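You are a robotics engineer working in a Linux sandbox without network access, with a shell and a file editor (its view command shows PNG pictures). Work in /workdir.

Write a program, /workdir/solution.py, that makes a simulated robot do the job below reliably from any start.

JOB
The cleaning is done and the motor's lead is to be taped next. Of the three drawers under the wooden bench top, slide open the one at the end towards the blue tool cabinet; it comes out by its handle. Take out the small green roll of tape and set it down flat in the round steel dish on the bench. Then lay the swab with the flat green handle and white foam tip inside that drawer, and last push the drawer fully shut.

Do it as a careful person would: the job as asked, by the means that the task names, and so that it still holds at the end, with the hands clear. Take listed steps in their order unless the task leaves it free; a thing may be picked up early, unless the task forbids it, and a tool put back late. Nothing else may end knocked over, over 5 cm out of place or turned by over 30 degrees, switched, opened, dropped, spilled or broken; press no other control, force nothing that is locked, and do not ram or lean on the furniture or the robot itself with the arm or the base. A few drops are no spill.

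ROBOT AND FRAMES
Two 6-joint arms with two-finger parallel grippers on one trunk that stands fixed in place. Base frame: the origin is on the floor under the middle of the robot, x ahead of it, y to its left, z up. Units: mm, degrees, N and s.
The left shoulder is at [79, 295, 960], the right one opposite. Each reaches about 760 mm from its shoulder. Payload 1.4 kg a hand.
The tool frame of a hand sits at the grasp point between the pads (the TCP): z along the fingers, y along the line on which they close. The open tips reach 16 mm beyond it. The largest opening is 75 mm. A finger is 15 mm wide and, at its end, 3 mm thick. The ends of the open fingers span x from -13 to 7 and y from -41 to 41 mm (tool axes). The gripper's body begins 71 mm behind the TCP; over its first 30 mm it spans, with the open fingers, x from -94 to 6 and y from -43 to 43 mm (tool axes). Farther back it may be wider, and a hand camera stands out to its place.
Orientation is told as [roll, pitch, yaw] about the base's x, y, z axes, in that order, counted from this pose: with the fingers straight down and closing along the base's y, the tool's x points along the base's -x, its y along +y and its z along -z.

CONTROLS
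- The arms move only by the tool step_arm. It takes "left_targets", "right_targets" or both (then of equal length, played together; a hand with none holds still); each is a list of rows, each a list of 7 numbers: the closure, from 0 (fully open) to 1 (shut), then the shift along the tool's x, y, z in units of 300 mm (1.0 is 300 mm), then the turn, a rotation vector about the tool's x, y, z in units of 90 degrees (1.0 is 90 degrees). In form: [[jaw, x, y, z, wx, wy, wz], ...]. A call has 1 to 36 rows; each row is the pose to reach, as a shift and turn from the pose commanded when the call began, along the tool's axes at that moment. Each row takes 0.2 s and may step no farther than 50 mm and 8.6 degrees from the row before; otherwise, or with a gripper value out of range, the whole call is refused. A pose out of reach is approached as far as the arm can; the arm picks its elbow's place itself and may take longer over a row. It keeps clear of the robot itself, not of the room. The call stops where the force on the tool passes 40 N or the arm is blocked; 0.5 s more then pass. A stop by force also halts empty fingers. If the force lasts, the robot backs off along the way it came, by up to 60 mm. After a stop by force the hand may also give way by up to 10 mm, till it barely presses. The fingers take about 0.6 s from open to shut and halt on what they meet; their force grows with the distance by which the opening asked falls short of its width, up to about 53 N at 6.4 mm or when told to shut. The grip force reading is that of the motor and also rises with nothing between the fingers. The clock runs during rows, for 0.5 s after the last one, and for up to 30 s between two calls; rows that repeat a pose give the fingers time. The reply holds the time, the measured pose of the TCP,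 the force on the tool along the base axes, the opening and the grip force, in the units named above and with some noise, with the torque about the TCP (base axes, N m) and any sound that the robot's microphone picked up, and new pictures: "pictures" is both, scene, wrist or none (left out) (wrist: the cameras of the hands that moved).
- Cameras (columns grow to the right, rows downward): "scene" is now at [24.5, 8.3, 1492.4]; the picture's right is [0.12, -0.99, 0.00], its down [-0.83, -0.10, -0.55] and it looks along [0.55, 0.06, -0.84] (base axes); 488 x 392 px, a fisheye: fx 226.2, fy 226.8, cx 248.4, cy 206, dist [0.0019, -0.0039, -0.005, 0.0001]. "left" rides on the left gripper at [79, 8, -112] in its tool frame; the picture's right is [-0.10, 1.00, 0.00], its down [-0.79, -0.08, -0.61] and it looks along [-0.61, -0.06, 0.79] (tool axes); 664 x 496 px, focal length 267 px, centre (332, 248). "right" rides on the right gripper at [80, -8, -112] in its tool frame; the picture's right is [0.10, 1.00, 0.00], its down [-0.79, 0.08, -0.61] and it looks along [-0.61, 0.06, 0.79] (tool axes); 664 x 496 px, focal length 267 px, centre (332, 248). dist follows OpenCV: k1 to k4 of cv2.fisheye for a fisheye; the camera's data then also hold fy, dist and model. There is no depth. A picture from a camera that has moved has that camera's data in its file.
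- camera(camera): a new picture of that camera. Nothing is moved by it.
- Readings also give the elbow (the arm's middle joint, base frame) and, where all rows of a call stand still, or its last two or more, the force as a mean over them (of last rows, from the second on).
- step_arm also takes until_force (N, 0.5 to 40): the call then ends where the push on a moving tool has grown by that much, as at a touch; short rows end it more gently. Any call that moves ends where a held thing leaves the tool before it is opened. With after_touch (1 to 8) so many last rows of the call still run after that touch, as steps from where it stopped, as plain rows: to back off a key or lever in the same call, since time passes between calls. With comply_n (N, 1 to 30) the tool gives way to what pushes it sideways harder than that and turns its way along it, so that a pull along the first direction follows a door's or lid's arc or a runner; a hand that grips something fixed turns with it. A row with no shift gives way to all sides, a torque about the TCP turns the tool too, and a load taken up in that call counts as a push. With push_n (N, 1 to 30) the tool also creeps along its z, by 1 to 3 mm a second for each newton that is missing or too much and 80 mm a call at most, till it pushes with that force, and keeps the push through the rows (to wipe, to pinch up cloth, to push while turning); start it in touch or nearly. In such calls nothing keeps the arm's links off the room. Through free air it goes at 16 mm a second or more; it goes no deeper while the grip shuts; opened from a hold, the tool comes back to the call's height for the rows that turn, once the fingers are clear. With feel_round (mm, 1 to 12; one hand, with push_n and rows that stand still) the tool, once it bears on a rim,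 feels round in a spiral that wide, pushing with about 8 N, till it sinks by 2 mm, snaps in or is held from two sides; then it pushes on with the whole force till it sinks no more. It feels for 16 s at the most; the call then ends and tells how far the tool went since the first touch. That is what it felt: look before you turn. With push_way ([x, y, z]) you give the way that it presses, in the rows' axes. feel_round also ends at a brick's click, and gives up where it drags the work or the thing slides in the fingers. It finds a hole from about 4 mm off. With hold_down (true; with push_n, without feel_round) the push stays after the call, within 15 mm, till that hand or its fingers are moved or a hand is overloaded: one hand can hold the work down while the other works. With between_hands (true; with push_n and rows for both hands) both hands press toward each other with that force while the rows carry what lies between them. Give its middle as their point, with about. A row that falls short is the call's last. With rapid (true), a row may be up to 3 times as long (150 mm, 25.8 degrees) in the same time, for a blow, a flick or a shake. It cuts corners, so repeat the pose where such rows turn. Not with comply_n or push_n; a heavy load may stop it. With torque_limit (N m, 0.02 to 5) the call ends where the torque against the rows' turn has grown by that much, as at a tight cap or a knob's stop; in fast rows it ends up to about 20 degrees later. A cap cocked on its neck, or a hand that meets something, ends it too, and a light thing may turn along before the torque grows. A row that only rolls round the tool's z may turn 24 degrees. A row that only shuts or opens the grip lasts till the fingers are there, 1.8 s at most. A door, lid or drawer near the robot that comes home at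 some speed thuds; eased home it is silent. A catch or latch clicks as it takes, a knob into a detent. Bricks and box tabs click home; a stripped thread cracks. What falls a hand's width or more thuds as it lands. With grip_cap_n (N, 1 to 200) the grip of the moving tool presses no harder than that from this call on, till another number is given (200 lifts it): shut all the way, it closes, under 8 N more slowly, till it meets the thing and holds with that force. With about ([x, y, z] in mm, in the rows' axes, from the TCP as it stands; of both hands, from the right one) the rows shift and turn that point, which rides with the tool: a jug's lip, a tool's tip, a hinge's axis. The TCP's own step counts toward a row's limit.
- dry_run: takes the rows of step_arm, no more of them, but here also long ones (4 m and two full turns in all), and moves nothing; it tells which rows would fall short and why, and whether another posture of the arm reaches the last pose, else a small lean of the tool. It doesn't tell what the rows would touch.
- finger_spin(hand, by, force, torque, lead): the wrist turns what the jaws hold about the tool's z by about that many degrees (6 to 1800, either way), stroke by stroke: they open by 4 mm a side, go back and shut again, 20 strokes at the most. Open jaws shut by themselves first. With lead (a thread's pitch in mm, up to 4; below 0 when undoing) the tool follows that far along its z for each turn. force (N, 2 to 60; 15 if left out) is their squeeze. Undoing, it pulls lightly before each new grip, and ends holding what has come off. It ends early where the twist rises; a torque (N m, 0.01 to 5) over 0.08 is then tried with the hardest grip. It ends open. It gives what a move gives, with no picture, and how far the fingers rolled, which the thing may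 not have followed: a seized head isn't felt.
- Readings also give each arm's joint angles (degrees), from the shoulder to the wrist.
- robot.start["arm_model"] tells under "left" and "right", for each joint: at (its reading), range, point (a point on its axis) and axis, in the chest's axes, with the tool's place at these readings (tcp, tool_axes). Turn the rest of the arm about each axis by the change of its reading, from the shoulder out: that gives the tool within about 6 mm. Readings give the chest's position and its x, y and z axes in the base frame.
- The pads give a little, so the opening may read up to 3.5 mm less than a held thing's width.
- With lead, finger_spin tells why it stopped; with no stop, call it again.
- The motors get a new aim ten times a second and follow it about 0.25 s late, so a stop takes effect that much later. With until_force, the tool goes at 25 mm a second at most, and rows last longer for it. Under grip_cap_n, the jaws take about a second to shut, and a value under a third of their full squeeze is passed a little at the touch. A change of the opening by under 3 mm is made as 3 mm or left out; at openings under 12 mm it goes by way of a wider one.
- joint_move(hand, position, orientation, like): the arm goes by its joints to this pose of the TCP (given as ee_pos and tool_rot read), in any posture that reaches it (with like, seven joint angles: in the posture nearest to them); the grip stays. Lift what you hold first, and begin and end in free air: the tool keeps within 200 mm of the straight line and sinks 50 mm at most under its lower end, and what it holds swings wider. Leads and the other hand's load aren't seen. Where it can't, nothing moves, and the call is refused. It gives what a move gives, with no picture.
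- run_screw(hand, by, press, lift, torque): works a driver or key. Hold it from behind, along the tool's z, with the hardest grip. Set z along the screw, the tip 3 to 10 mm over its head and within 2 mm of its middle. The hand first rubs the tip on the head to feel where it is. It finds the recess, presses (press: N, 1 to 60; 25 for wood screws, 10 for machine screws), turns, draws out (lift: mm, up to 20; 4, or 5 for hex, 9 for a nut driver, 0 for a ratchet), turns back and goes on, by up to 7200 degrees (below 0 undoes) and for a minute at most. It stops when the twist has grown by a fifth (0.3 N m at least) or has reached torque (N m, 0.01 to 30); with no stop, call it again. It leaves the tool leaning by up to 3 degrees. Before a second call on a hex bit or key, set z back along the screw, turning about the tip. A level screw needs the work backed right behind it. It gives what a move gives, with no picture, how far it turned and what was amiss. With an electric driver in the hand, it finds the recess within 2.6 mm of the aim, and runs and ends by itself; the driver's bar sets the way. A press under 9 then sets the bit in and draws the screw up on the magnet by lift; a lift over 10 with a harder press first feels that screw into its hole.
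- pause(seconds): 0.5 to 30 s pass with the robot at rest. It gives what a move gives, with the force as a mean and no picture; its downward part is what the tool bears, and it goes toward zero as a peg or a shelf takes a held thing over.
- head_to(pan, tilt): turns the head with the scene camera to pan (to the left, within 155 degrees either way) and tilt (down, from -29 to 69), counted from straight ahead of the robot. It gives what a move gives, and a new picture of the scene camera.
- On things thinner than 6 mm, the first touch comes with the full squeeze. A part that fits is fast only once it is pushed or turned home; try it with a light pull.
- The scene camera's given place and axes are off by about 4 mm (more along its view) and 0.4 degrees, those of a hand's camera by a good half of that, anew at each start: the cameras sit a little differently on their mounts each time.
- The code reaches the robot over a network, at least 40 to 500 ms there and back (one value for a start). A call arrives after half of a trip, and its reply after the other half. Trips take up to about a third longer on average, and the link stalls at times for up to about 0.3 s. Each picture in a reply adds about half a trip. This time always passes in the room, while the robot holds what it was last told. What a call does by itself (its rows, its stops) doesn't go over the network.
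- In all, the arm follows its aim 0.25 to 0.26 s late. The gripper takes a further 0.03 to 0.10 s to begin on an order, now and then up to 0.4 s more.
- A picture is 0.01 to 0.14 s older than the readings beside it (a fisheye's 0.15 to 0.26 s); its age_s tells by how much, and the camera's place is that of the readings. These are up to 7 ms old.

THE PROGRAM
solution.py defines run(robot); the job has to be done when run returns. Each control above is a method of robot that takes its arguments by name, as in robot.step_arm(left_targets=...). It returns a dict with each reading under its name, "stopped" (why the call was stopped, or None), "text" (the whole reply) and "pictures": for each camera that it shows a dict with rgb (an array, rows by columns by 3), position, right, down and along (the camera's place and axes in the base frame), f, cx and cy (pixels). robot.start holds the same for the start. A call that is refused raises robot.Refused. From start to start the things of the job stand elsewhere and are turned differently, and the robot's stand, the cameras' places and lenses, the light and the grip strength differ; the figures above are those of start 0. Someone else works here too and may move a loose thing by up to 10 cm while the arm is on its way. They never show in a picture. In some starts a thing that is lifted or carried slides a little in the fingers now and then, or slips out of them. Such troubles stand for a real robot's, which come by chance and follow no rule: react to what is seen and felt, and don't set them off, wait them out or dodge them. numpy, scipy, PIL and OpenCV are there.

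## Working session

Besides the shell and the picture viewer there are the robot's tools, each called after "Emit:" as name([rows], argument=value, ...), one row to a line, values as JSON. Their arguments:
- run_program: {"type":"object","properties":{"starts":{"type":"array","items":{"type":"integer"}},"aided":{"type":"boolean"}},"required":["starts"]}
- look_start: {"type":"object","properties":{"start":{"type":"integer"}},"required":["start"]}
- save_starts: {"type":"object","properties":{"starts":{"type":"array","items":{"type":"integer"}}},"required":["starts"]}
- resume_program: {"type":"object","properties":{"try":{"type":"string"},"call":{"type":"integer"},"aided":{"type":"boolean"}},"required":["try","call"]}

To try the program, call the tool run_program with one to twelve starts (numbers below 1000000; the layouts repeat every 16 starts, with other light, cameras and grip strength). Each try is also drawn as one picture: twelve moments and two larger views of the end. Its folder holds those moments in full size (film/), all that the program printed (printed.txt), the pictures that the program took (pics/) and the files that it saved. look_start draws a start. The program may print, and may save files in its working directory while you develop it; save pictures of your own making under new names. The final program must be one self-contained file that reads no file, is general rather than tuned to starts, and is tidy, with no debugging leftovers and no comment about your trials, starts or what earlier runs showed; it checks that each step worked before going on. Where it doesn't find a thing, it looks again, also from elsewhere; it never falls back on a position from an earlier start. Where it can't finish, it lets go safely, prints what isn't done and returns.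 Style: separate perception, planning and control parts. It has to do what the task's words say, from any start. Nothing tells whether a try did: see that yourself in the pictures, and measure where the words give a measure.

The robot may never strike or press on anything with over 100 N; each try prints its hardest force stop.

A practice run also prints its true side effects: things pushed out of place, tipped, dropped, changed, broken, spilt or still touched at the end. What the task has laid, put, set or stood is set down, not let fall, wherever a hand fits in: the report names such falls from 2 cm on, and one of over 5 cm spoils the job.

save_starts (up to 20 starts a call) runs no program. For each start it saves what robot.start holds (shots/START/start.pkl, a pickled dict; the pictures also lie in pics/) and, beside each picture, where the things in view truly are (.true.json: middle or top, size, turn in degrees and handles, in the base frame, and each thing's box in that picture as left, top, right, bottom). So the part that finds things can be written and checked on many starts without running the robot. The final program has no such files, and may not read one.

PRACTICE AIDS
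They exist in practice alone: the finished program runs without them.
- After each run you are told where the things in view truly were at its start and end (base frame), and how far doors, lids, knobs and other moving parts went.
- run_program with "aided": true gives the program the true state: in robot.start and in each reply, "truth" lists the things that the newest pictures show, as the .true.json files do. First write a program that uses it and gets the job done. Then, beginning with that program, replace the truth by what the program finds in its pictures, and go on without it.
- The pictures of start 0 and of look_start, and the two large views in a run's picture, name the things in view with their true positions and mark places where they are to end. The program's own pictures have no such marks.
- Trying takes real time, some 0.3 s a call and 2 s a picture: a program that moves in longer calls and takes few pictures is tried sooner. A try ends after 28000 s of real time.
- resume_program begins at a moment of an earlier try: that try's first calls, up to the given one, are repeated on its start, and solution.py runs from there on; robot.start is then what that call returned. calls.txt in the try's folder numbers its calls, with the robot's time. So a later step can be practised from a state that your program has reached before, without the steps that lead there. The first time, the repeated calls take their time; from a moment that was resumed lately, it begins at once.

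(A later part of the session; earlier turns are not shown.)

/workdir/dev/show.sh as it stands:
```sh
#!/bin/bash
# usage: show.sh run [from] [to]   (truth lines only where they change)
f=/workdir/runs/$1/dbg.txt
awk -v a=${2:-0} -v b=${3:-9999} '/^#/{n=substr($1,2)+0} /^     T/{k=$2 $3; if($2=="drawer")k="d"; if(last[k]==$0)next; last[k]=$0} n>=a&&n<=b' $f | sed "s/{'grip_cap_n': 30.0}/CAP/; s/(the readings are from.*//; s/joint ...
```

```bash
cd /workdir && sed -n 1,360p src/20_perception.py
```

```text
# ======================================================================================
# Perception: pictures
# ======================================================================================
# Colours are kept as logarithms, so that shade and exposure change only the first of them.

LIGHT, WARMTH, GREEN = range(3)


def ramp(values, low, high):
    return np.clip((values - low) / (high - low), 0, 1)


def soft(values, scale):
    return values / (np.abs(values) + scale)


def log_colours(rgb):
    red, green, blue = np.moveaxis(np.log(cv2.GaussianBlur(np.float32(rgb), (0, 0), 0.7) + 8), -1, 0)
    return np.dstack([(red + green + blue) / 3, red - blue, green - (red + blue) / 2])


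def colour_cast(pictures):
    """The tint of the grey walls and floor, which fill most of the pictures."""
    lit = [log_colours(picture["rgb"])[(picture["rgb"].min(-1) > 40) & (picture["rgb"].max(-1) < 235)]
           for picture in pictures]
    return np.median(np.concatenate(lit), 0) * [0, 1, 1]


class View:
    """A picture with its camera. Colours are NaN where the room is not seen."""

    def __init__(self, picture, cast=0.0):
        self.position = np.array(picture["position"], float)
        axes = np.array([picture["right"], picture["down"], picture["along"]], float).T
        self.axes = Rotation.from_matrix(axes).as_matrix()
        self.focal = np.array([picture["f"], picture.get("fy", picture["f"])])
        self.centre = np.array([picture["cx"], picture["cy"]])
        self.distortion = picture["dist"] if picture.get("model") == "fisheye" else None
        self.colours = np.float32(log_colours(picture["rgb"]) - cast)
        if self.distortion is not None:
            rows, columns = np.indices(self.colours.shape[:2])
            self.colours[np.hypot(columns - self.centre[0], rows - self.centre[1])
                         > 0.48 * self.colours.shape[1]] = np.nan

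    def stretch(self, angle):
        return 1 + sum(k * angle**(2 * i + 2) for i, k in enumerate(self.distortion))

    def project(self, points):
        local = (points - self.position) @ self.axes
        if self.distortion is None:
            return local[..., :2] / np.maximum(local[..., 2:], 1.0) * self.focal + self.centre
        aside = np.maximum(np.linalg.norm(local[..., :2], axis=-1, keepdims=True), 1e-9)
        angle = np.arctan2(aside, local[..., 2:])
        return local[..., :2] / aside * angle * self.stretch(angle) * self.focal + self.centre

    def ray(self, pixel):
        offset = (np.asarray(pixel, float) - self.centre) / self.focal
        if self.distortion is None:
            return self.axes @ unit([*offset, 1.0])
        bent = max(np.linalg.norm(offset), 1e-9)
        angle = bent / self.stretch(bent)
        return self.axes @ [*(offset / bent * np.sin(angle)), np.cos(angle)]

    def sample(self, pixels):
        flat = np.float32(pixels).reshape(-1, 2)
        padded = np.vstack([flat, np.zeros((-len(flat) % 1024, 2), np.float32)]).reshape(-1, 1024, 2)
        colours = cv2.remap(self.colours, padded, None, cv2.INTER_LINEAR, borderValue=(np.nan,) * 3)
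        return colours.reshape(-1, 3)[:len(flat)].reshape(pixels.shape[:-1] + (3,))

    def hide(self, bodies, margin=3):
        """Blanks what lies behind convex bodies, each given by points in space."""
        mask = np.zeros(self.colours.shape[:2], np.uint8)
        for points in bodies:
            pixels = np.clip(self.project(points), -5000, 5000)
            cv2.fillConvexPoly(mask, cv2.convexHull(np.int32(np.round(pixels))), 1)
        self.colours[ndimage.binary_dilation(mask, iterations=margin)] = np.nan
        return self


def box_corners(low, high):
    return np.array(list(product(*zip(low, high))), float)


def circle(radius, height=0.0, count=48):
    return radius * direction(np.arange(count) * 360.0 / count) + height * UP


def bevelled_bar(start, end, width, height, bevel):
    low, high = np.array([start, -width / 2, -height / 2]), np.array([end, width / 2, height / 2])
    return np.vstack([box_corners(low + cut, high - cut) for cut in bevel * (1 - np.eye(3))])


TAPE_SOLID = np.vstack([circle(TAPE_RADIUS, sign * TAPE_HEIGHT / 2) for sign in (-1, 1)])
SWAB_HANDLE_SOLID = bevelled_bar(-SWAB_HALF, SWAB_NECK, SWAB_WIDTH, SWAB_HEIGHT, 1.8)
SWAB_FOAM_SOLID = bevelled_bar(SWAB_NECK, SWAB_HALF, FOAM_WIDTH, FOAM_HEIGHT, 2.5) + UP


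def scene_view(picture, cast, postures):
    """A view of the head's camera, without the robot's own parts."""
    view = View(picture, cast)
    bodies = [box_corners((x, y, 850.0), (x + 80.0, y + 85.0, PLATE[1][2]))
              for x in (-80.0, 0.0, 80.0) for y in np.arange(-425.0, 425.0, 85.0)]
    for side in SIDES:
        for centre, radius in zip(*body_balls(side, postures[side])):
            bodies.append(centre + circle(1.2 * radius + 6.0, count=10) @ view.axes.T)
    return view.hide(bodies, margin=2)


def hand_view(picture, pose, opening, load=None):
    """A view of a hand's camera, without the gripper and what it holds."""
    fingers = finger_balls(opening)
    parts = [fingers[sign * fingers[:, 1] > 0, :3] for sign in (-1, 1)]
    parts += [box_corners((-94, -75, -150), (6, 75, -58))] + ([] if load is None else [load])
    return View(picture).hide([pose.place(part) for part in parts], margin=7)


class TopView:
    """A level rectangle of the bench frame as seen from above, pieced together from views."""

    def __init__(self, views, bench, us, vs, height, step=3.0):
        self.bench, self.step = bench, step
        self.u, self.v = np.meshgrid(np.arange(*us, step), np.arange(*vs, step))
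        self.points = bench.to_base(np.dstack([self.u, self.v, np.full(self.u.shape, height)]))
        self.colours = np.full(self.points.shape, np.nan, np.float32)
        best = np.full(self.u.shape, -np.inf)
        for view in views:
            colours = view.sample(view.project(self.points))
            facing = unit(self.points - view.position) @ view.axes[:, 2]
            better = np.isfinite(colours[..., 0]) & (facing > best)
            self.colours[better], best[better] = colours[better], facing[better]
        self.light, self.warmth, self.green = np.moveaxis(self.colours, -1, 0)
        self.seen = np.isfinite(self.light)

    def cropped(self, box):
        part = copy(self)
        for name in ("u", "v", "points", "colours", "light", "warmth", "green", "seen"):
            setattr(part, name, getattr(self, name)[box])
        return part

    def mean_under(self, evidence, shape, extent, least_seen=0.55):
        """Mean of the evidence under a shape laid at each place; NaN where it is mostly unseen."""
        offsets = np.arange(-int(extent / self.step), int(extent / self.step) + 1) * self.step
        kernel = np.float32(shape(*np.meshgrid(offsets, offsets)))
        total, share = (cv2.filter2D(np.float32(image), -1, kernel / kernel.sum(),
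                                     borderType=cv2.BORDER_CONSTANT)
                        for image in (np.nan_to_num(evidence), self.seen))
        return np.where(share > least_seen, total / np.maximum(share, 0.01), np.nan)

    def peak(self, score):
        """The best score and its place, as the middle of the plateau around it."""
        score = np.nan_to_num(score, nan=-1.0)
        index = np.unravel_index(score.argmax(), score.shape)
        near = radial_distance(self.points, self.points[index]) < 20.0
        weights = np.maximum(score - score[index] + 0.06, 0) * near
        return score[index], np.average(self.points.reshape(-1, 3), 0, weights.ravel())


def annulus(inner, outer):
    return lambda u, v: (np.hypot(u, v) >= inner) & (np.hypot(u, v) <= outer)


def sector(inner, outer, angle):
    return lambda u, v: annulus(inner, outer)(u, v) & (np.abs(wrap(np.degrees(np.arctan2(v, u)) - angle)) < 45)


def strip(start, end, inner, outer, angle):
    """Both sides of a line through the origin, between distances along it and from it."""
    def shape(u, v):
        along, aside, _ = np.moveaxis(np.dstack([u, v, u]) @ turn("z", angle), -1, 0)
        return (along >= start) & (along <= end) & (np.abs(aside) >= inner) & (np.abs(aside) <= outer)
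    return shape


# ======================================================================================
# Perception: the bench and the cabinet, from the head's camera
# ======================================================================================

def woodenness(top):
    return (ramp(top.warmth, 0.08, 0.2) * ramp(top.warmth, 0.8, 0.6)
            * ramp(top.light, *(np.nanmedian(top.light) - [0.9, 0.5])))


def lit_wood(top):
    return np.exp(top.light) * ramp(top.warmth, 0.0, 0.35)


def find_bench(views):
    """The bench as if the job's drawer were the right one, or None."""
    step, rim = 12.0, 60.0
    top = TopView(views, Bench(np.zeros(3), 90.0), (-1800, 1812), (-1800, 1812), BENCH_TOP, step)
    evidence = np.float32(np.nan_to_num(woodenness(top) - 0.4))
    middle = (len(evidence) // 2,) * 2
    best = (-np.inf, None)
    for heading in range(0, 360, 2):
        upright = cv2.warpAffine(evidence, cv2.getRotationMatrix2D(middle, heading - 90, 1.0),
                                 evidence.shape)
        inner, outer = (cv2.boxFilter(upright, -1, (int((BENCH_LENGTH + grow) / step) | 1,
                                                    int((BENCH_DEPTH + grow) / step) | 1),
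                                      normalize=False) for grow in (0, 2 * rim))
        score = np.where(top.v > BENCH_DEPTH / 2, inner - 1.5 * (outer - inner), -np.inf)
        index = np.unravel_index(score.argmax(), score.shape)
        if score[index] > best[0]:
            origin = [top.u[index] + DRAWER_PITCH, top.v[index] - BENCH_DEPTH / 2 - BENCH_EDGE, 0.0]
            best = score[index], Bench(turn("z", heading - 90) @ origin, float(heading))
    if best[0] * step**2 < 0.2 * BENCH_LENGTH * BENCH_DEPTH:
        return None
    return best[1]


def find_cabinet(views, bench):
    """Roughly where the largest blue piece of furniture stands, or None."""
    left, right = bench.span
    best = (1500, None)
    for view in views:
        warmth, green = view.colours[..., WARMTH], view.colours[..., GREEN]
        blue = ndimage.binary_opening((warmth < -0.55) & (green > -0.03))
        solid = ndimage.binary_opening(ndimage.binary_closing(blue, iterations=4), iterations=7)
        labels, count = ndimage.label(solid)
        for label in range(1, count + 1):
            pixels = np.argwhere(labels == label)[:, ::-1]
            ray = view.ray(pixels.mean(0))
            place = view.position + ray * (view.position[2] - 500.0) / max(-ray[2], 0.25)
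            u, v, _ = bench.to_bench(place)
            if len(pixels) > best[0] and not (left < u < right and -100 < v < BENCH_DEPTH):
                best = len(pixels), place
    return best[1]


def bench_towards(bench, place):
    """The bench told by the drawer at the end towards a place."""
    if bench.to_bench(place)[0] > np.mean(bench.span):
        return bench
    return Bench(bench.to_base([-2 * DRAWER_PITCH, 0, 0]), bench.heading, -1)


def sharpen_bench(views, bench):
    """Sets the bench frame by the top's front edge and by its end next to the drawer."""
    left, right = bench.span
    top = TopView(views, bench, (left + 60, right - 30), (BENCH_EDGE - 60, BENCH_EDGE + 60),
                  BENCH_TOP, 2.0)
    rise = np.nan_to_num(ndimage.gaussian_filter(lit_wood(top), (1.5, 5), order=(1, 0)))
    rise = np.maximum(rise, 0) / (rise.max(0) + 0.2)
    slopes, offsets = np.meshgrid(np.arange(-0.07, 0.07, 0.002), np.arange(-40.0, 40.0, 1.0))
    us = top.u[0, ::5]
    rows = (60.0 + offsets[..., None] + slopes[..., None] * us) / top.step
    columns = np.broadcast_to(np.arange(len(us)) * 5.0, rows.shape)
    best = ndimage.map_coordinates(rise, [rows, columns], order=1).sum(-1).argmax()
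    bench = replace(bench, origin=bench.to_base([0, offsets.flat[best], 0]),
                    heading=bench.heading + np.degrees(np.arctan(slopes.flat[best])))
    end = bench.span[bench.end > 0]
    top = TopView(views, bench, (end - 70, end + 70), (BENCH_EDGE + 20, 380), BENCH_TOP, 2.0)
    profile = np.ma.median(np.ma.masked_invalid(lit_wood(top)), 0).filled(np.nan)
    fall = np.nan_to_num(-bench.end * ndimage.gaussian_filter1d(profile, 2.0, order=1))
    shift = top.u[0, fall.argmax()] - end if fall.max() > 1.0 else 0.0
    return replace(bench, origin=bench.to_base([shift, 0, 0]))


# ======================================================================================
# Perception: the things and the clutter, from the head's camera
# ======================================================================================
# A thing's pose has its origin in the middle of where it is gripped. The swab's x points
# to its foam tip. The dish's origin is under its middle.

def bench_top_view(views, bench, height):
    return TopView(views, bench, bench.span, (BENCH_EDGE, BENCH_CLEAR_DEPTH + 120), BENCH_TOP + height)


def drawer_top_view(views, bench, opened, height):
    """The drawer's floor, as far as it is pulled out from under the bench top."""
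    front = DRAWER_FRONT + DRAWER_PANEL - opened
    return TopView(views, bench, (-DRAWER_INNER_HALF, DRAWER_INNER_HALF),
                   (front, max(BENCH_EDGE + 40, front + 30)), DRAWER_FLOOR + height)


def find_dish(views, bench):
    top = bench_top_view(views, bench, DISH_HEIGHT)
    grey = ramp(top.warmth, 0.27, 0.1) * ramp(top.warmth, -0.6, -0.35)
    dull = ramp(top.green, 0.25, 0.12)
    score = (top.mean_under(np.maximum(grey * dull, 0.5 * (1 - dull)), annulus(33, DISH_RADIUS - 3), 80)
             - top.mean_under(1 - ramp(top.warmth, 0.1, 0.27), annulus(62, 78), 80, 0.35))
    merit, place = top.peak(score)
    return Pose(place - DISH_HEIGHT * UP, np.eye(3)) if merit > 0.45 else None


def green_patches(top):
    """Small top views around each green patch."""
    labels, _ = ndimage.label(ndimage.binary_opening(top.green > 0.15))
    margin = int(60 / top.step)
    return [top.cropped(tuple(slice(max(side.start - margin, 0), side.stop + margin) for side in box))
            for box in ndimage.find_objects(labels)]


def tape_match(top):
    green = ramp(top.green, 0.08, 0.25)
    sides = [top.mean_under(green, sector(17, TAPE_RADIUS, angle), 50, 0.3) for angle in range(0, 360, 60)]
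    score = (0.5 * np.min(sides, 0) + 0.5 * np.mean(sides, 0)
             - 0.8 * top.mean_under(green, annulus(42, 50), 50, 0.2)
             - 0.2 * top.mean_under(green, annulus(0, 9), 50))
    merit, place = top.peak(score)
    return merit, Pose(place, np.eye(3))


def swab_match(top):
    green = ramp(top.green, 0.08, 0.35)
    around = np.nan_to_num(top.mean_under(top.light, annulus(22, 36), 36, 0.2), nan=9.0)
    white = ramp(top.light - around, 0.0, 0.3) * ramp(top.warmth, 0.3, 0.15) * (1 - green)
    marks = np.linspace(-SWAB_HALF, SWAB_NECK, 4)
    best = (-np.inf, None)
    for angle in range(0, 360, 5):
        def under(evidence, *sizes):
            return top.mean_under(evidence, strip(*sizes, angle), 80, 0.3)
        thirds = [under(green, start, end, 0, 4.5) for start, end in zip(marks, marks[1:])]
        score = (0.5 * np.min(thirds, 0) + 0.5 * np.mean(thirds, 0)
                 - 1.5 * under(green, -SWAB_HALF, SWAB_NECK, 16, 24)
                 + 0.4 * np.nan_to_num(under(white, SWAB_NECK + 3, SWAB_HALF - 3, 0, 7)))
        if np.nan_to_num(score, nan=-1.0).max() > best[0]:
            merit, place = top.peak(score)
            best = merit, Pose(place, top.bench.axes @ turn("z", angle))
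    return best


def find_likenesses(thing, views, bench, opened=0.0, strictness=1.0):
    """Poses of all that looks like a thing, on the bench top or in the drawer; the best comes first."""
    tops = [bench_top_view(views, bench, thing.seen_at)]
    tops += [drawer_top_view(views, bench, opened, thing.seen_at)] if opened else []
    matches = [thing.match(patch) for top in tops for patch in green_patches(top)]
    return [pose.shifted((thing.rest - thing.seen_at) * UP)
            for merit, pose in sorted(matches, key=lambda match: -match[0])
            if merit > strictness * thing.least_match]


def find_thing(thing, view, bench, opened, decoys):
    """The pose of the tape or the swab, or None; decoys are places of what only looks like it."""
    return next((pose for pose in find_likenesses(thing, [view], bench, opened)
                 if all(np.linalg.norm(pose.position - decoy) > 45.0 for decoy in decoys)), None)


@dataclass(frozen=True)
class Clutter:
    """Things on a level surface: the distance to them at each place, and their height."""
    top_view: TopView
    covered: np.ndarray
    height: float

    @cached_property
    def distances(self):
        if not self.covered.any():
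            return np.full(self.covered.shape, 1000.0)
        return self.top_view.step * (ndimage.distance_transform_edt(~self.covered)
                                     - ndimage.distance_transform_edt(self.covered))

    def sideways(self, points):
        top = self.top_view
        cells = (top.bench.to_bench(points)[..., 1::-1] - [top.v[0, 0], top.u[0, 0]]) / top.step
        within = np.clip(np.round(cells), 0, np.array(self.covered.shape) - 1).astype(int)
        beyond = top.step * np.linalg.norm(cells - within, axis=-1)
        distance = self.distances[within[..., 0], within[..., 1]]
        return np.where(beyond > top.step, np.hypot(np.maximum(distance, 0), beyond), distance)
```

```bash
cd /workdir && sed -n 361,680p src/20_perception.py; cat dev/spy.py dev/harness.py
```

```text
    def distance(self, points):
        return column_distance(self.sideways(points), points[..., 2] - self.height)

    def without(self, points, reach):
        """Leaves out the patch around these points of a thing."""
        cleared = np.min([radial_distance(self.top_view.points, point) for point in points], 0) < reach
        return replace(self, covered=ndimage.binary_opening(self.covered & ~cleared))


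def tidy(mask):
    return ndimage.binary_fill_holes(ndimage.binary_closing(
        np.pad(ndimage.binary_opening(mask), 3), iterations=2))[3:-3, 3:-3]


def bench_clutter(views, bench):
    """Whatever on the bench top does not look like the wood around it."""
    top = bench_top_view(views, bench, 5.0)
    wood = np.nan_to_num(woodenness(top)) > 0.5
    weight = ndimage.gaussian_filter(np.float32(wood), 15.0)[..., None] + 1e-6
    usual = ndimage.gaussian_filter(np.where(wood[..., None], top.colours, 0), (15.0, 15.0, 0)) / weight
    odd = (np.abs(top.colours - usual) / [0.5, 0.2, 0.13]).max(-1) > 1
    left, right = bench.span
    inside = (top.v > BENCH_EDGE + 14) & (top.u > left + 14) & (top.u < right - 14)
    return Clutter(top, tidy(odd & inside), BENCH_TOP + BENCH_CLUTTER_HEIGHT)


def drawer_clutter(views, bench, opened):
    """What is darker than the drawer's floor or of another colour; a blue roll of masking tape is low."""
    top = drawer_top_view(views, bench, opened, 8.0)
    front = top.v[0, 0]
    inside = (np.abs(top.u) < DRAWER_INNER_HALF - 35) & (top.v > front + 25)
    middle = inside & top.seen & (top.v < front + 170)
    if not middle.any():
        return ()
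    change = cv2.blur(top.colours, (3, 3)) - np.median(top.colours[middle], 0)
    dark = change[..., LIGHT] < -0.55
    odd = inside & (dark | (np.abs(change[..., WARMTH]) > 0.24) | (np.abs(change[..., GREEN]) > 0.075))
    blue = (change[..., WARMTH] < -0.12) & (change[..., GREEN] < -0.03) & ~dark
    merit, middle = top.peak(top.mean_under(blue, annulus(42, 54), 54))
    roll = radial_distance(top.points, middle) < (78.0 if merit > 0.5 else 0.0)
    return (Clutter(top, tidy(odd & roll), DRAWER_FLOOR + ROLL_HEIGHT),
            Clutter(top, ndimage.binary_opening(tidy(odd & ~roll), iterations=3), DRAWER_FLOOR + DRAWER_CLUTTER_HEIGHT))


# ======================================================================================
# Perception: close looks, from a hand's camera
# ======================================================================================
# An outline is a set of points of a thing, their outward directions in the picture, and
# a rule that tells how much a pixel looks like that part of the thing. The poses found
# are where the hand has to be read to meet the thing, whatever the arm's own errors.

FREEDOMS, DROOP_LEVER = 9, 260.0


def outward(pixels):
    """Unit normals of a closed line of pixels."""
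    normals = unit((np.roll(pixels, -1, 0) - np.roll(pixels, 1, 0))[:, ::-1] * [1, -1] + 1e-9)
    return normals * np.sign(np.sum(normals * (pixels - pixels.mean(0))))


def silhouette(view, pose, solid, count):
    """Points on the outline of a convex body, closer together where it bends."""
    pixels = view.project(pose.place(solid))
    corners = cv2.convexHull(np.float32(pixels), returnPoints=False)[:, 0]
    corners = np.append(corners, corners[0])
    edges = np.diff(pixels[corners], axis=0)
    lengths = np.linalg.norm(edges, axis=1)
    weights = np.append(0, np.cumsum(lengths * np.where(lengths < 0.1 * lengths.sum(), 3.0, 1.0)))
    marks = np.linspace(0, weights[-1], count, endpoint=False)
    points = np.stack([np.interp(marks, weights, axis) for axis in solid[corners].T], 1)
    normals = unit(edges[np.searchsorted(weights, marks, "right") - 1, ::-1] * [1, -1] + 1e-9)
    return points, normals * np.sign(np.sum(normals * view.project(pose.place(points))
                                            - normals * pixels.mean(0)))


def straight_edge(view, pose, middle, half, outside, count):
    points = middle + np.outer(np.linspace(-1, 1, count + 2)[1:-1], half)
    start, end, beyond = view.project(pose.place([points[0], points[-1], points[0] + outside]))
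    normal = unit((end - start)[::-1] * [1, -1] + 1e-9)
    return points, np.tile(normal * np.sign(normal @ (beyond - start)), (count, 1))


def colours_across(view, pixels, normals):
    """The colours just inside and just outside an edge."""
    return view.sample(pixels - 1.5 * normals), view.sample(pixels + 1.5 * normals)


def greenness(colours):
    """By how much green outdoes both red and blue, which holds even in a glare."""
    return colours[..., GREEN] - np.abs(colours[..., WARMTH]) / 2


def tape_outline(view, pose):
    """Both edges of the green top face, and the foot and sides of the wall."""
    rings = [circle(TAPE_RADIUS, TAPE_HEIGHT / 2), circle(TAPE_CORE, TAPE_HEIGHT / 2, 24)]
    wall, wall_normals = silhouette(view, pose, TAPE_SOLID, 48)
    low = wall[:, 2] < TAPE_HEIGHT / 2 - 1
    normals = np.vstack([sign * outward(view.project(pose.place(ring)))
                         for ring, sign in zip(rings, (1, -1))] + [wall_normals[low]])

    def likeness(pixels):
        inner, outer = colours_across(view, pixels, normals)
        darker_wall = (inner - outer)[..., LIGHT] * ramp(outer[..., GREEN], 0.02, 0.12)
        step = np.maximum(greenness(inner) - greenness(outer), 0.5 * darker_wall)
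        return soft(step, 0.15) * ramp(inner[..., GREEN], 0.02, 0.1)
    return np.vstack(rings + [wall[low]]), normals, likeness


def swab_outline(view, pose):
    """The green handle and the white foam tip, as far as the nearer does not hide the other."""
    points, normals = map(np.vstack, zip(silhouette(view, pose, SWAB_HANDLE_SOLID, 80),
                                         silhouette(view, pose, SWAB_FOAM_SOLID, 40)))
    pixels, is_foam = view.project(pose.place(points)), np.arange(len(points)) >= 80
    near = is_foam == ((view.position - pose.position) @ pose.axes[:, 0] > SWAB_NECK)
    shows = near | (((pixels[:, None] - pixels[near]) * normals[near]).sum(-1).max(1) > 1.0)
    points, normals, is_foam = points[shows], normals[shows], is_foam[shows]

    def likeness(pixels):
        inner, outer = colours_across(view, pixels, normals)
        step = inner - outer
        whiter = np.maximum(soft(-step[..., WARMTH], 0.1), soft(-step[..., GREEN], 0.1))
        foam = (0.65 * whiter + 0.35 * soft(step[..., LIGHT], 0.2)) * ramp(inner[..., GREEN], 0.2, 0.1)
        return np.where(is_foam, foam, soft(greenness(inner) - greenness(outer), 0.12))
    return points, normals, likeness


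def dish_outline(view, pose):
    """The rim, inside which the steel is greyer than the wood around the dish."""
    rim = circle(DISH_RADIUS, DISH_HEIGHT, 72)
    normals = outward(view.project(pose.place(rim)))
    rings = np.vstack([circle(size * DISH_RADIUS) for size in (1.5, 2.0, 2.5)])
    around = view.sample(view.project(pose.place(rings)))[:, WARMTH]
    wood = np.nanpercentile(around, 70) if np.isfinite(around).any() else np.nan

    def likeness(pixels):
        inner, outer = colours_across(view, pixels, normals)
        step = inner - outer
        return ((0.75 * soft(-step[..., WARMTH], 0.1) + 0.35 * soft(np.abs(step[..., LIGHT]), 0.2))
                * ramp(wood - inner[..., WARMTH], 0.03, 0.15))
    return rim, normals, likeness


def front_outline(view, pose):
    """The steel bar, the white label and the lower edge of the drawer's dark blue front."""
    across, _, up = np.eye(3)
    flank = HANDLE_RADIUS * unit(np.cross(across, (view.position - pose.position) @ pose.axes))
    label, (half_width, half_height) = np.array([0.0, DRAWER_FRONT, LABEL_Z - HANDLE_Z]), LABEL_HALF
    edges = [([0.0, DRAWER_FRONT, FRONT_LOW - HANDLE_Z], 110.0 * across, up, 20)]
    for sign in (-1, 1):
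        edges += [(sign * flank, 52.0 * across, sign * flank, 14),
                  (label + sign * half_height * up, half_width * across, sign * up, 14),
                  (label + sign * half_width * across, half_height * up, sign * across, 8)]
    points, normals = map(np.vstack, zip(*(straight_edge(view, pose, *edge) for edge in edges)))

    def likeness(pixels):
        inner, outer = colours_across(view, pixels, normals)
        step = inner - outer
        return 0.7 * soft(step[..., LIGHT], 0.3) + 0.5 * soft(step[..., WARMTH], 0.15)
    return points, normals, likeness


def rough_matches(view, outline, pose_of, reach):
    """The best of the outlines of some likely poses, each tried at shifts across the picture."""
    guess = pose_of(np.zeros(FREEDOMS))
    pixel = max((guess.position - view.position) @ view.axes[:, 2], 80.0) / view.focal[0]
    steps = 3.0 * np.arange(-int(reach / pixel / 3), int(reach / pixel / 3) + 1)
    shifts = np.stack(np.meshgrid(steps, steps), -1).reshape(-1, 2)
    remoteness = np.linalg.norm(shifts, axis=1) * pixel / reach
    shifts, remoteness = shifts[remoteness <= 1], remoteness[remoteness <= 1]
    matches = []
    for values in np.random.default_rng(0).normal(size=(48, FREEDOMS)) * np.linspace(0, 1, 48)[:, None]**0.25:
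        pose = pose_of(values)
        points, _, likeness = outline(view, pose)
        pixels = (view.project(pose.place(points)) - view.project(pose.position)
                  + view.project(guess.position) + shifts[:, None])
        score = np.nan_to_num(likeness(pixels)).mean(1) - 0.04 * remoteness**2
        matches.append((score.max(), values, points, pixels[score.argmax()]))
    return [optimize.least_squares(
        lambda tried: np.append(0.3 * (view.project(pose_of(tried).place(points)) - pixels), tried),
        values, max_nfev=5).x for _, values, points, pixels in sorted(matches, key=lambda match: -match[0])[:4]]


def refine_match(view, outline, pose_of, values):
    """Draws an outline to the edges near it: its merit, the share that agrees, and the values."""
    for span in (8.0, 5.0, 3.5, 2.5):
        points, normals, likeness = outline(view, pose_of(values))
        pixels = view.project(pose_of(values).place(points))
        offsets = np.arange(-span, span + 0.1, 0.25)
        scores = likeness(pixels + offsets[:, None, None] * normals)
        seen = np.isfinite(scores).all(0)
        scores = np.nan_to_num(scores) - 0.03 * (offsets[:, None] / span)**2
        found = pixels + offsets[scores.argmax(0), None] * normals
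        good = seen & (scores.max(0) > 0.3)
        if good.sum() < 10:
            return -1.0, 0.0, values

        def misses(tried):
            return ((view.project(pose_of(tried).place(points)) - found) * normals).sum(1)

        values = optimize.least_squares(
            lambda tried: np.append(0.4 * span * np.arctan(misses(tried)[good] / (0.5 * span)), tried),
            values, max_nfev=10).x
    agrees = good & (np.abs(misses(values)) < 1.5)
    count = max(seen.sum(), 0.4 * len(seen))
    return scores.max(0)[agrees].sum() / count - 0.004 * values @ values, agrees.sum() / count, values


def fit_outline(view, outline, pose_of, reach):
    """The values that fit the picture, or None; pose_of makes a pose of values of unit spread."""
    merit, agreeing, values = max((refine_match(view, outline, pose_of, values)
                                   for values in rough_matches(view, outline, pose_of, reach)),
                                  key=lambda match: match[0])
    dbg("   fit", outline.__name__, merit, agreeing, values)
    return values if agreeing > 0.5 else None


@dataclass(frozen=True)
class Sighting:
    """Where a thing lies for one hand, and the turn by which that hand is read askew."""
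    pose: Pose
    skew: np.ndarray = field(default_factory=lambda: np.eye(3))

    def as_seen_from(self, tool):
        return Pose(tool.position + self.skew @ (self.pose.position - tool.position), self.skew @ self.pose.axes)


def sight(view, tool, outline, expected, doubt=1.0, spin=0.0, lean=0.0):
    """A new sighting of a thing near an expected one, or None.

    The hand droops about a point behind it. The thing may lie aside, spun or leaning."""
    guess = expected.as_seen_from(tool)
    pivot = tool.position - DROOP_LEVER * tool.axes[:, 2] * [1, 1, 0]

    def droop(values):
        return rotation_matrix(doubt * 3.5 * values[:3])

    def pose_of(values):
        moved = guess.position + doubt * values[3:6] * [12.0, 12.0, 4.0 + 0.5 * lean]
        return Pose(pivot + droop(values) @ (moved - pivot),
                    droop(values) @ guess.axes @ rotation_matrix(doubt * values[6:] * [lean, lean, spin]))

    values = fit_outline(view, outline, pose_of, 45.0 * doubt)
    if values is None:
        return None
    found, skew = pose_of(values), droop(values) @ expected.skew
    return Sighting(Pose(tool.position + skew.T @ (found.position - tool.position), skew.T @ found.axes), skew)


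def sight_held(view, tool, outline, hold):
    """How a thing sits between the pads, which let it slide and turn only along them, or None."""
    def pose_of(values):
        return Pose(tool.place(hold.position * [1, 0, 1] + values[:3] * [5.0, 1.2, 5.0]),
                    tool.axes @ rotation_matrix(values[3:6] * [2.5, 8.0, 2.5]) @ hold.axes)

    values = fit_outline(view, outline, pose_of, 14.0)
    return None if values is None else pose_of(values).relative_to(tool)


def search_dish(view, tool, expected):
    """Looks for the dish at its expected place and then in a ring around it."""
    for shift in (np.zeros(3), *circle(75.0, count=7)):
        seen = sight(view, tool, dish_outline, replace(expected, pose=expected.pose.shifted(shift)))
        seen = seen and sight(view, tool, dish_outline, seen, doubt=0.4)
        if seen and -20.0 < seen.pose.position[2] - BENCH_TOP < 50.0:
            return seen
    return None


def tape_in_dish(view, tool, expected):
    """Whether the tape lies flat on the floor of the dish; None if the picture does not tell."""
    dish = sight(view, tool, dish_outline, expected, doubt=0.5)
    if dish is None:
        return None
    middle = replace(dish, pose=dish.pose.shifted((DISH_FLOOR + TAPE_HEIGHT / 2) * UP))
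    tape = sight(view, tool, tape_outline, middle, doubt=0.8, lean=8.0)
    if tape is None:
        return None
    lying = tape.as_seen_from(tool).relative_to(dish.as_seen_from(tool))
    dbg("   LYING", lying.position, np.degrees(np.arccos(lying.axes[2, 2])))
    return bool(np.hypot(*lying.position[:2]) < DISH_RADIUS - TAPE_RADIUS
                and lying.axes[2, 2] > np.cos(np.radians(12.0)))


# ======================================================================================
# Perception: the two loose things
# ======================================================================================

@dataclass(frozen=True, eq=False)
class Thing:
    name: str
    match: Callable          # finds it in a top view
    least_match: float
    seen_at: float           # height at which it shows in a top view
    outline: Callable        # finds it close up
    spin: float              # doubt about its heading
    marks: np.ndarray        # points of it that a hand's camera should see
    balls: np.ndarray        # what it fills
    rest: float              # height of its origin as it lies
    width: float             # between the pads
    opening: float           # of the fingers that come for it
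    gripped_at: np.ndarray   # its origin in the tool frame
    least_tilt: float        # of the tool that holds it
    most_slant: float        # of itself when it is set down
    is_round: bool


TAPE = Thing(
    "tape", tape_match, 0.55, 15.0, tape_outline, 0.0, circle(TAPE_RADIUS, TAPE_HEIGHT / 2, 10),
    np.vstack([np.c_[circle(TAPE_RADIUS - 5, z, 12), np.full(12, 5.0)] for z in (-4.5, 4.5)]),
    TAPE_HEIGHT / 2, 2 * TAPE_RADIUS, FULL_OPENING, np.array([-2.0, 0.0, 9.0]), -30.0, 30.0, True)
SWAB = Thing(
    "swab", swab_match, 0.85, 7.0, swab_outline, 5.0,
    np.outer(np.linspace(-50, 50, 5), [1, 0, 0]) + 4 * UP,
    np.array([(x, y, 0.0, 6.0) for x in np.linspace(6 - SWAB_HALF, SWAB_HALF - 6, 9) for y in (-4, 4)]),
    6.0, SWAB_WIDTH, 36.0, np.array([0.0, 0.0, 11.0]), -20.0, 10.0, False)

import pickle as _pickle, time as _time
_dbg=open('dbg.txt','w')
def dbg(*a):
    print(*[f'{x.side} t{x.tilt} h{heading_of(x.tool.axes[:,1])-90:.0f} {x.tool.position} hov{x.hover} goal={x.is_goal} q={posture_for(x.side,x.tool)}' if type(x).__name__=='Station' else round(float(x),2) if isinstance(x,(float,np.floating)) else x for x in a],file=_dbg,flush=True)
class Spy:
    """dev only: logs calls and keeps pictures"""
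    def __init__(s, robot, hide=False):
        s._r=robot; s.start=robot.start; s.Refused=robot.Refused; s.log=[('start',{},robot.start)]; s.n=0; s.tag=''; s.truth={}
        s._t(robot.start)
    def _t(s,r):
        for t in r.get('truth',[]) or []: s.truth[t['name']]=t
    def __getattr__(s,name):
        f=getattr(s._r,name)
        def call(**kw):
            r=f(**kw); s.n+=1; s._t(r)
            if name=='step_arm':
                sd='left' if 'left_targets' in kw else 'right'
                ex={k:v for k,v in kw.items() if not k.endswith('targets') and v!='none'}
                note=[l for l in r['text'].split('\n') if ':' not in l or len(l.split(':')[0])>24 and 'joints allow' not in l or l.startswith(('sound','heard'))]
                dbg(f"#{s.n} t={r['time_s']} {sd[0]} n={len(kw[sd+'_targets'])} p={r[sd+'_ee_pos']} F={r[sd+'_wrist_force']} o={r[sd+'_opening']} g={r[sd+'_finger_force']}",ex or '',r['stopped'] or '',note or '')
            elif name=='pause': dbg(f"#{s.n} pause t={r['time_s']}",r['left_ee_pos'],r['left_wrist_force'],r['right_ee_pos'],r['right_wrist_force'])
            else: dbg(f"#{s.n} {name} {({k:v for k,v in kw.items() if not k.endswith('targets')})}", r['text'][:200] if name=='dry_run' else '')
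            for t in r.get('truth',[]) or []:
                if t['name'] in('insulating tape','foam swab','steel parts dish'): dbg('     T',t['name'],t['centre'],t.get('yaw'),t.get('tilt'))
                if t['name']=='right bench drawer': dbg('     T drawer',t['now'])
            s.log.append((s.tag or name,dict(kw,n=s.n),r))
            return r
        return call
    def save(s):
        _pickle.dump(s.log,open('log.pkl','wb'))

_run=run
def run(robot):
    import traceback
    np.set_printoptions(precision=1,suppress=True,linewidth=220)
    spy=Spy(robot)
    oi=Setback.__init__
    def init(s,*a): dbg('SETBACK',*a);print(f'setback #{spy.n}:',*a);oi(s,*a)
    Setback.__init__=init
    spy.joints=[];osend=Arm.send
    def send(a,poses,**kw):
        q0,c0=a.posture,posture_for(a.side,a.command);r=osend(a,poses,**kw)
        spy.joints.append((spy.n,a.side,q0,c0,a.posture,posture_for(a.side,a.command),r,a.opening_asked,len(poses)));return r
    Arm.send=send
    try: _run(spy)
    except Exception: dbg(traceback.format_exc());print(traceback.format_exc()[-600:])
    finally: spy.save();_pickle.dump(spy.joints,open('joints.pkl','wb'));dbg('CPU',_time.process_time())
```

```bash
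cd /workdir && ls runs | tail -10 && for s in 43 47; do echo "=== $s"; dev/show.sh 013_start$s | grep -B7 -A3 -E "^(OFFSET|LOWERED)" | grep -v "^     T" | cut -c1-150 | head -70; done
```

```text
012_start40
012_start48
013_start41
013_start42
013_start43
013_start44
013_start45
013_start46
013_start47
013_start49
=== 43
SEEN tape [292.7  48.1 678.4] -0.0 [ 1.8 -2.1 -0.6]
#33 t=87.0 r n=4 p=[293.7 52.5 702.4] F=[-3.4 -6.2 2.2] o=75.0 g=0.0   
#34 t=88.0 r n=2 p=[292.4 46.8 694.6] F=[-0.1 -0.6 1.8] o=75.0 g=0.1   
#35 t=89.0 r n=2 p=[291.5 49.5 686.6] F=[-3.5 -5.5 2.5] o=75.0 g=0.1   
#36 t=89.9 r n=2 p=[293.2 48.3 685.6] F=[-3.5 -5.4 6.7] o=75.0 g=0.1   
#37 t=90.9 r n=2 p=[293.8 48.6 685.2] F=[-0.2 0.8 7.5] o=75.0 g=0.1   
OFFSET -2.37 [0.  0.1 6.9]
#38 t=92.7 r n=3 p=[294.5 47.5 684.9] F=[-0.5 0.7 9.0] o=59.4 g=28.5 CAP  
--
#43 t=107.1 r n=4 p=[488.0 -152.5 835.5] F=[-0.5 -0.6 3.3] o=59.1 g=26.6   
#44 t=107.9 r n=1 p=[487.9 -150.2 833.5] F=[4.0 1.7 6.1] o=59.1 g=26.2   
#45 t=108.7 r n=1 p=[488.3 -151.5 832.9] F=[2.5 1.0 7.3] o=59.1 g=26.2   
#46 t=109.4 r n=1 p=[488.4 -151.8 832.5] F=[0.8 1.8 9.7] o=59.1 g=26.4   
LOWERED 13.83
#47 t=110.6 r n=2 p=[487.5 -151.3 834.8] F=[4.9 1.9 0.4] o=59.1 g=26.5   
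#48 t=112.4 r n=3 p=[487.5 -151.6 834.6] F=[-0.5 -0.2 -0.1] o=72.9 g=0.1 CAP  
--
   fit tape_outline 0.6 0.87 [ 0.  -0.   0.   0.1  0.1 -0.1  0.   0.   0. ]
SEEN tape [ 488.6 -144.6  810.9] 0.0 [ 1.6 -1.1  0.7]
#61 t=146.9 r n=3 p=[481.6 -147.6 829.4] F=[1.9 2.1 1.5] o=72.9 g=0.0   
#62 t=147.7 r n=1 p=[480.9 -145.8 822.3] F=[0.0 0.2 3.1] o=72.9 g=0.0   
#63 t=148.5 r n=1 p=[481.8 -147.6 818.2] F=[-0.8 0.3 6.7] o=72.9 g=0.0   
#64 t=149.2 r n=1 p=[481.5 -146.0 817.9] F=[-3.5 -1.6 10.3] o=72.9 g=0.1   
#65 t=150.0 r n=1 p=[481.0 -145.9 817.2] F=[-5.1 -3.3 14.5] o=72.9 g=0.1   
OFFSET -0.36 [-1.7 -0.8  9.8]
#66 t=151.8 r n=3 p=[486.8 -144.0 817.9] F=[-3.2 -2.2 8.7] o=59.4 g=28.1 CAP  
#67 t=153.4 r n=5 p=[482.4 -148.0 855.3] F=[-1.2 0.3 -2.3] o=59.4 g=28.6   
--
#74 t=166.6 r n=1 p=[676.5 -149.8 825.6] F=[1.6 -0.3 2.9] o=59.4 g=28.1   
#75 t=167.5 r n=2 p=[679.5 -152.6 825.3] F=[-5.1 -0.1 2.5] o=59.4 g=27.9   
#76 t=168.5 r n=2 p=[681.9 -149.2 825.2] F=[-4.9 0.0 5.1] o=59.4 g=28.1   
LOWERED 1.07
#77 t=169.5 r n=2 p=[683.5 -149.4 827.2] F=[6.4 1.6 1.1] o=59.4 g=28.2   
#78 t=171.3 r n=3 p=[683.6 -149.7 827.1] F=[-0.7 0.2 -0.4] o=73.2 g=0.0 CAP  
--
#96 camera {'camera': 'right'} 
   fit swab_outline 0.57 0.9 [-0.3 -0.3  0.2  0.   0.3  0.8  0.   0.  -0.1]
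SEEN swab [625.8  -9.7 808.2] -135.58 [ 1.7 -0.2  1.1]
#97 t=249.1 r n=4 p=[618.4 -14.1 826.4] F=[6.1 1.6 1.4] o=35.4 g=0.1   
#98 t=250.1 r n=2 p=[620.1 -17.3 820.1] F=[1.7 1.5 3.4] o=35.4 g=0.2   
#99 t=251.1 r n=2 p=[621.0 -13.4 819.7] F=[-10.9 -5.9 2.4] o=35.4 g=0.1   
#100 t=252.1 r n=2 p=[622.5 -16.2 819.3] F=[-3.1 -1.7 5.7] o=35.1 g=0.0   
OFFSET 1.53 [ 3.1  2.4 12.7]
#101 t=254.2 r n=3 p=[627.3 -14.2 819.8] F=[-2.8 -0.5 4.3] o=11.1 g=26.2 CAP  
#102 t=255.8 r n=5 p=[621.1 -15.2 847.6] F=[-1.2 -1.4 -2.4] o=11.1 g=26.2   
--
#109 t=268.2 r n=2 p=[429.1 92.4 695.5] F=[0.5 0.6 2.3] o=11.1 g=26.3   
#110 t=269.0 r n=1 p=[433.3 94.1 695.2] F=[-3.3 -4.9 3.2] o=11.1 g=25.6   
#111 t=270.0 r n=2 p=[434.1 94.5 693.6] F=[-1.6 -1.9 5.5] o=11.1 g=25.6   
LOWERED 3.51
#112 t=271.0 r n=2 p=[435.0 94.7 695.0] F=[0.2 1.2 -1.3] o=11.1 g=26.6   
#113 t=272.3 r n=3 p=[433.7 93.8 693.4] F=[1.2 2.4 -0.1] o=23.1 g=0.1 CAP  
=== 47
   fit tape_outline 0.59 0.84 [-0.1  0.1 -0.1  0.2 -0.1 -0.1  0.   0.  -0. ]
SEEN tape [254.2  60.8 677.1] -0.0 [ 5.6 -1.5 -0.8]
#38 t=94.3 r n=2 p=[255.0 63.7 700.0] F=[-2.4 -6.6 2.2] o=75.0 g=0.0   
#39 t=95.2 r n=2 p=[252.2 59.4 692.0] F=[1.9 1.0 0.8] o=75.0 g=0.1   
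#40 t=96.2 r n=2 p=[253.6 60.3 688.1] F=[-5.4 -6.1 4.3] o=75.0 g=0.1   
#41 t=97.2 r n=2 p=[253.1 60.5 687.6] F=[-0.1 1.8 6.5] o=75.0 g=0.1   
#42 t=98.0 r n=1 p=[252.9 60.2 686.8] F=[-4.0 -3.0 10.0] o=75.0 g=0.1   
OFFSET 0.68 [-1.3 -0.5  9.7]
#43 t=100.0 r n=3 p=[254.4 59.2 686.9] F=[0.7 2.9 10.1] o=59.5 g=27.2 CAP  
--
#50 t=116.8 r n=1 p=[412.2 -157.4 817.6] F=[-2.1 -0.3 4.3] o=59.3 g=27.8   
#51 t=117.6 r n=1 p=[411.8 -155.4 817.4] F=[5.8 1.8 7.2] o=59.3 g=27.8   
#52 t=118.6 r n=2 p=[412.2 -157.1 815.8] F=[1.7 1.8 7.6] o=59.3 g=27.8   
LOWERED -3.38
#53 t=119.6 r n=2 p=[411.4 -156.6 817.5] F=[1.1 0.3 0.5] o=59.3 g=27.0   
#54 t=121.0 r n=3 p=[411.5 -156.7 817.5] F=[2.0 0.5 0.7] o=73.4 g=0.1 CAP  
--
#76 camera {'camera': 'right'} 
   fit tape_outline 0.45 0.66 [-0.  -0.  -0.1  0.4 -0.1 -0.2  0.   0.   0. ]
SEEN tape [ 416.8 -157.   813.9] 0.0 [ 2.3 -2.7  1.3]
#77 t=196.4 r n=3 p=[407.5 -157.5 830.3] F=[-0.5 -0.3 2.8] o=73.4 g=0.2   
#78 t=197.2 r n=1 p=[408.9 -157.5 823.0] F=[-1.9 0.7 3.8] o=73.4 g=0.1   
#79 t=198.0 r n=1 p=[408.3 -156.2 821.8] F=[-6.0 -2.5 11.2] o=73.3 g=0.0   
#80 t=198.8 r n=1 p=[409.7 -156.4 821.1] F=[-19.8 -9.8 21.7] o=72.9 g=0.1   
OFFSET 1.73 [ 1.1 -0.7 10.1]
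#81 t=199.7 r n=3 p=[411.4 -155.1 822.8] F=[-0.7 0.1 1.8] o=62.9 g=0.1 CAP stopped in row 1 (right hand): the force on the tool passed its limit at 40
#82 t=200.9 r n=3 p=[410.8 -157.1 854.9] F=[-0.7 0.1 -4.8] o=61.0 g=27.7   
--
#95 t=250.3 r n=1 p=[729.8 -107.6 837.1] F=[-1.0 0.5 3.9] o=61.0 g=27.3   
#96 t=251.2 r n=1 p=[729.6 -107.0 836.2] F=[-10.0 -3.1 6.5] o=61.0 g=27.4   
#97 t=251.9 r n=1 p=[730.9 -110.7 836.2] F=[0.8 0.7 7.9] o=61.0 g=27.6   
LOWERED -7.21
#98 t=252.9 r n=2 p=[730.1 -109.6 837.1] F=[-14.4 -4.3 1.7] o=61.0 g=27.6   
#99 t=254.3 r n=3 p=[731.7 -110.1 839.1] F=[1.3 0.8 1.1] o=73.1 g=0.1 CAP  
--
#110 camera {'camera': 'right'} 
   fit swab_outline 0.69 0.97 [-0.2 -0.4 -0.  -0.2 -0.3 -0.4  0.   0.  -0.1]
SEEN swab [548.3 -86.1 810.5] -120.87 [-0.5 -3.5  0.5]
#111 t=294.6 r n=3 p=[545.4 -89.8 830.6] F=[7.4 2.9 -0.1] o=35.0 g=0.1   
#112 t=295.8 r n=3 p=[546.2 -89.8 821.9] F=[3.9 2.0 3.3] o=35.0 g=0.1   
#113 t=296.6 r n=1 p=[546.0 -89.4 821.3] F=[-4.2 -1.4 5.5] o=35.0 g=0.0   
#114 t=297.6 r n=2 p=[546.2 -89.1 820.8] F=[5.9 1.2 9.9] o=35.0 g=0.1   
OFFSET -0.99 [ 0.1 -0.2 10.9]
#115 t=299.8 r n=3 p=[538.6 -85.7 819.2] F=[-1.2 -1.2 9.1] o=11.2 g=25.9 CAP  
#116 t=301.4 r n=5 p=[548.6 -90.7 851.8] F=[-0.2 0.1 -2.1] o=11.2 g=26.0   
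--
#121 t=312.9 r n=4 p=[356.0 89.0 700.0] F=[-4.7 -8.3 3.1] o=11.2 g=26.0   
#122 t=313.9 r n=2 p=[350.5 83.6 692.3] F=[1.5 3.3 -1.1] o=11.2 g=26.2   
#123 t=314.9 r n=2 p=[355.5 87.1 690.7] F=[-4.5 -6.1 3.4] o=11.2 g=26.1   
#124 t=316.4 r n=2 p=[355.0 87.1 689.9] F=[-1.3 0.1 7.8] o=11.2 g=26.6   
LOWERED 5.15
#125 t=317.4 r n=2 p=[354.1 87.5 691.5] F=[-3.2 -5.3 1.1] o=11.2 g=27.2   
#126 t=318.7 r n=3 p=[354.5 87.1 691.6] F=[0.8 2.3 1.1] o=23.1 g=0.0 CAP  
```

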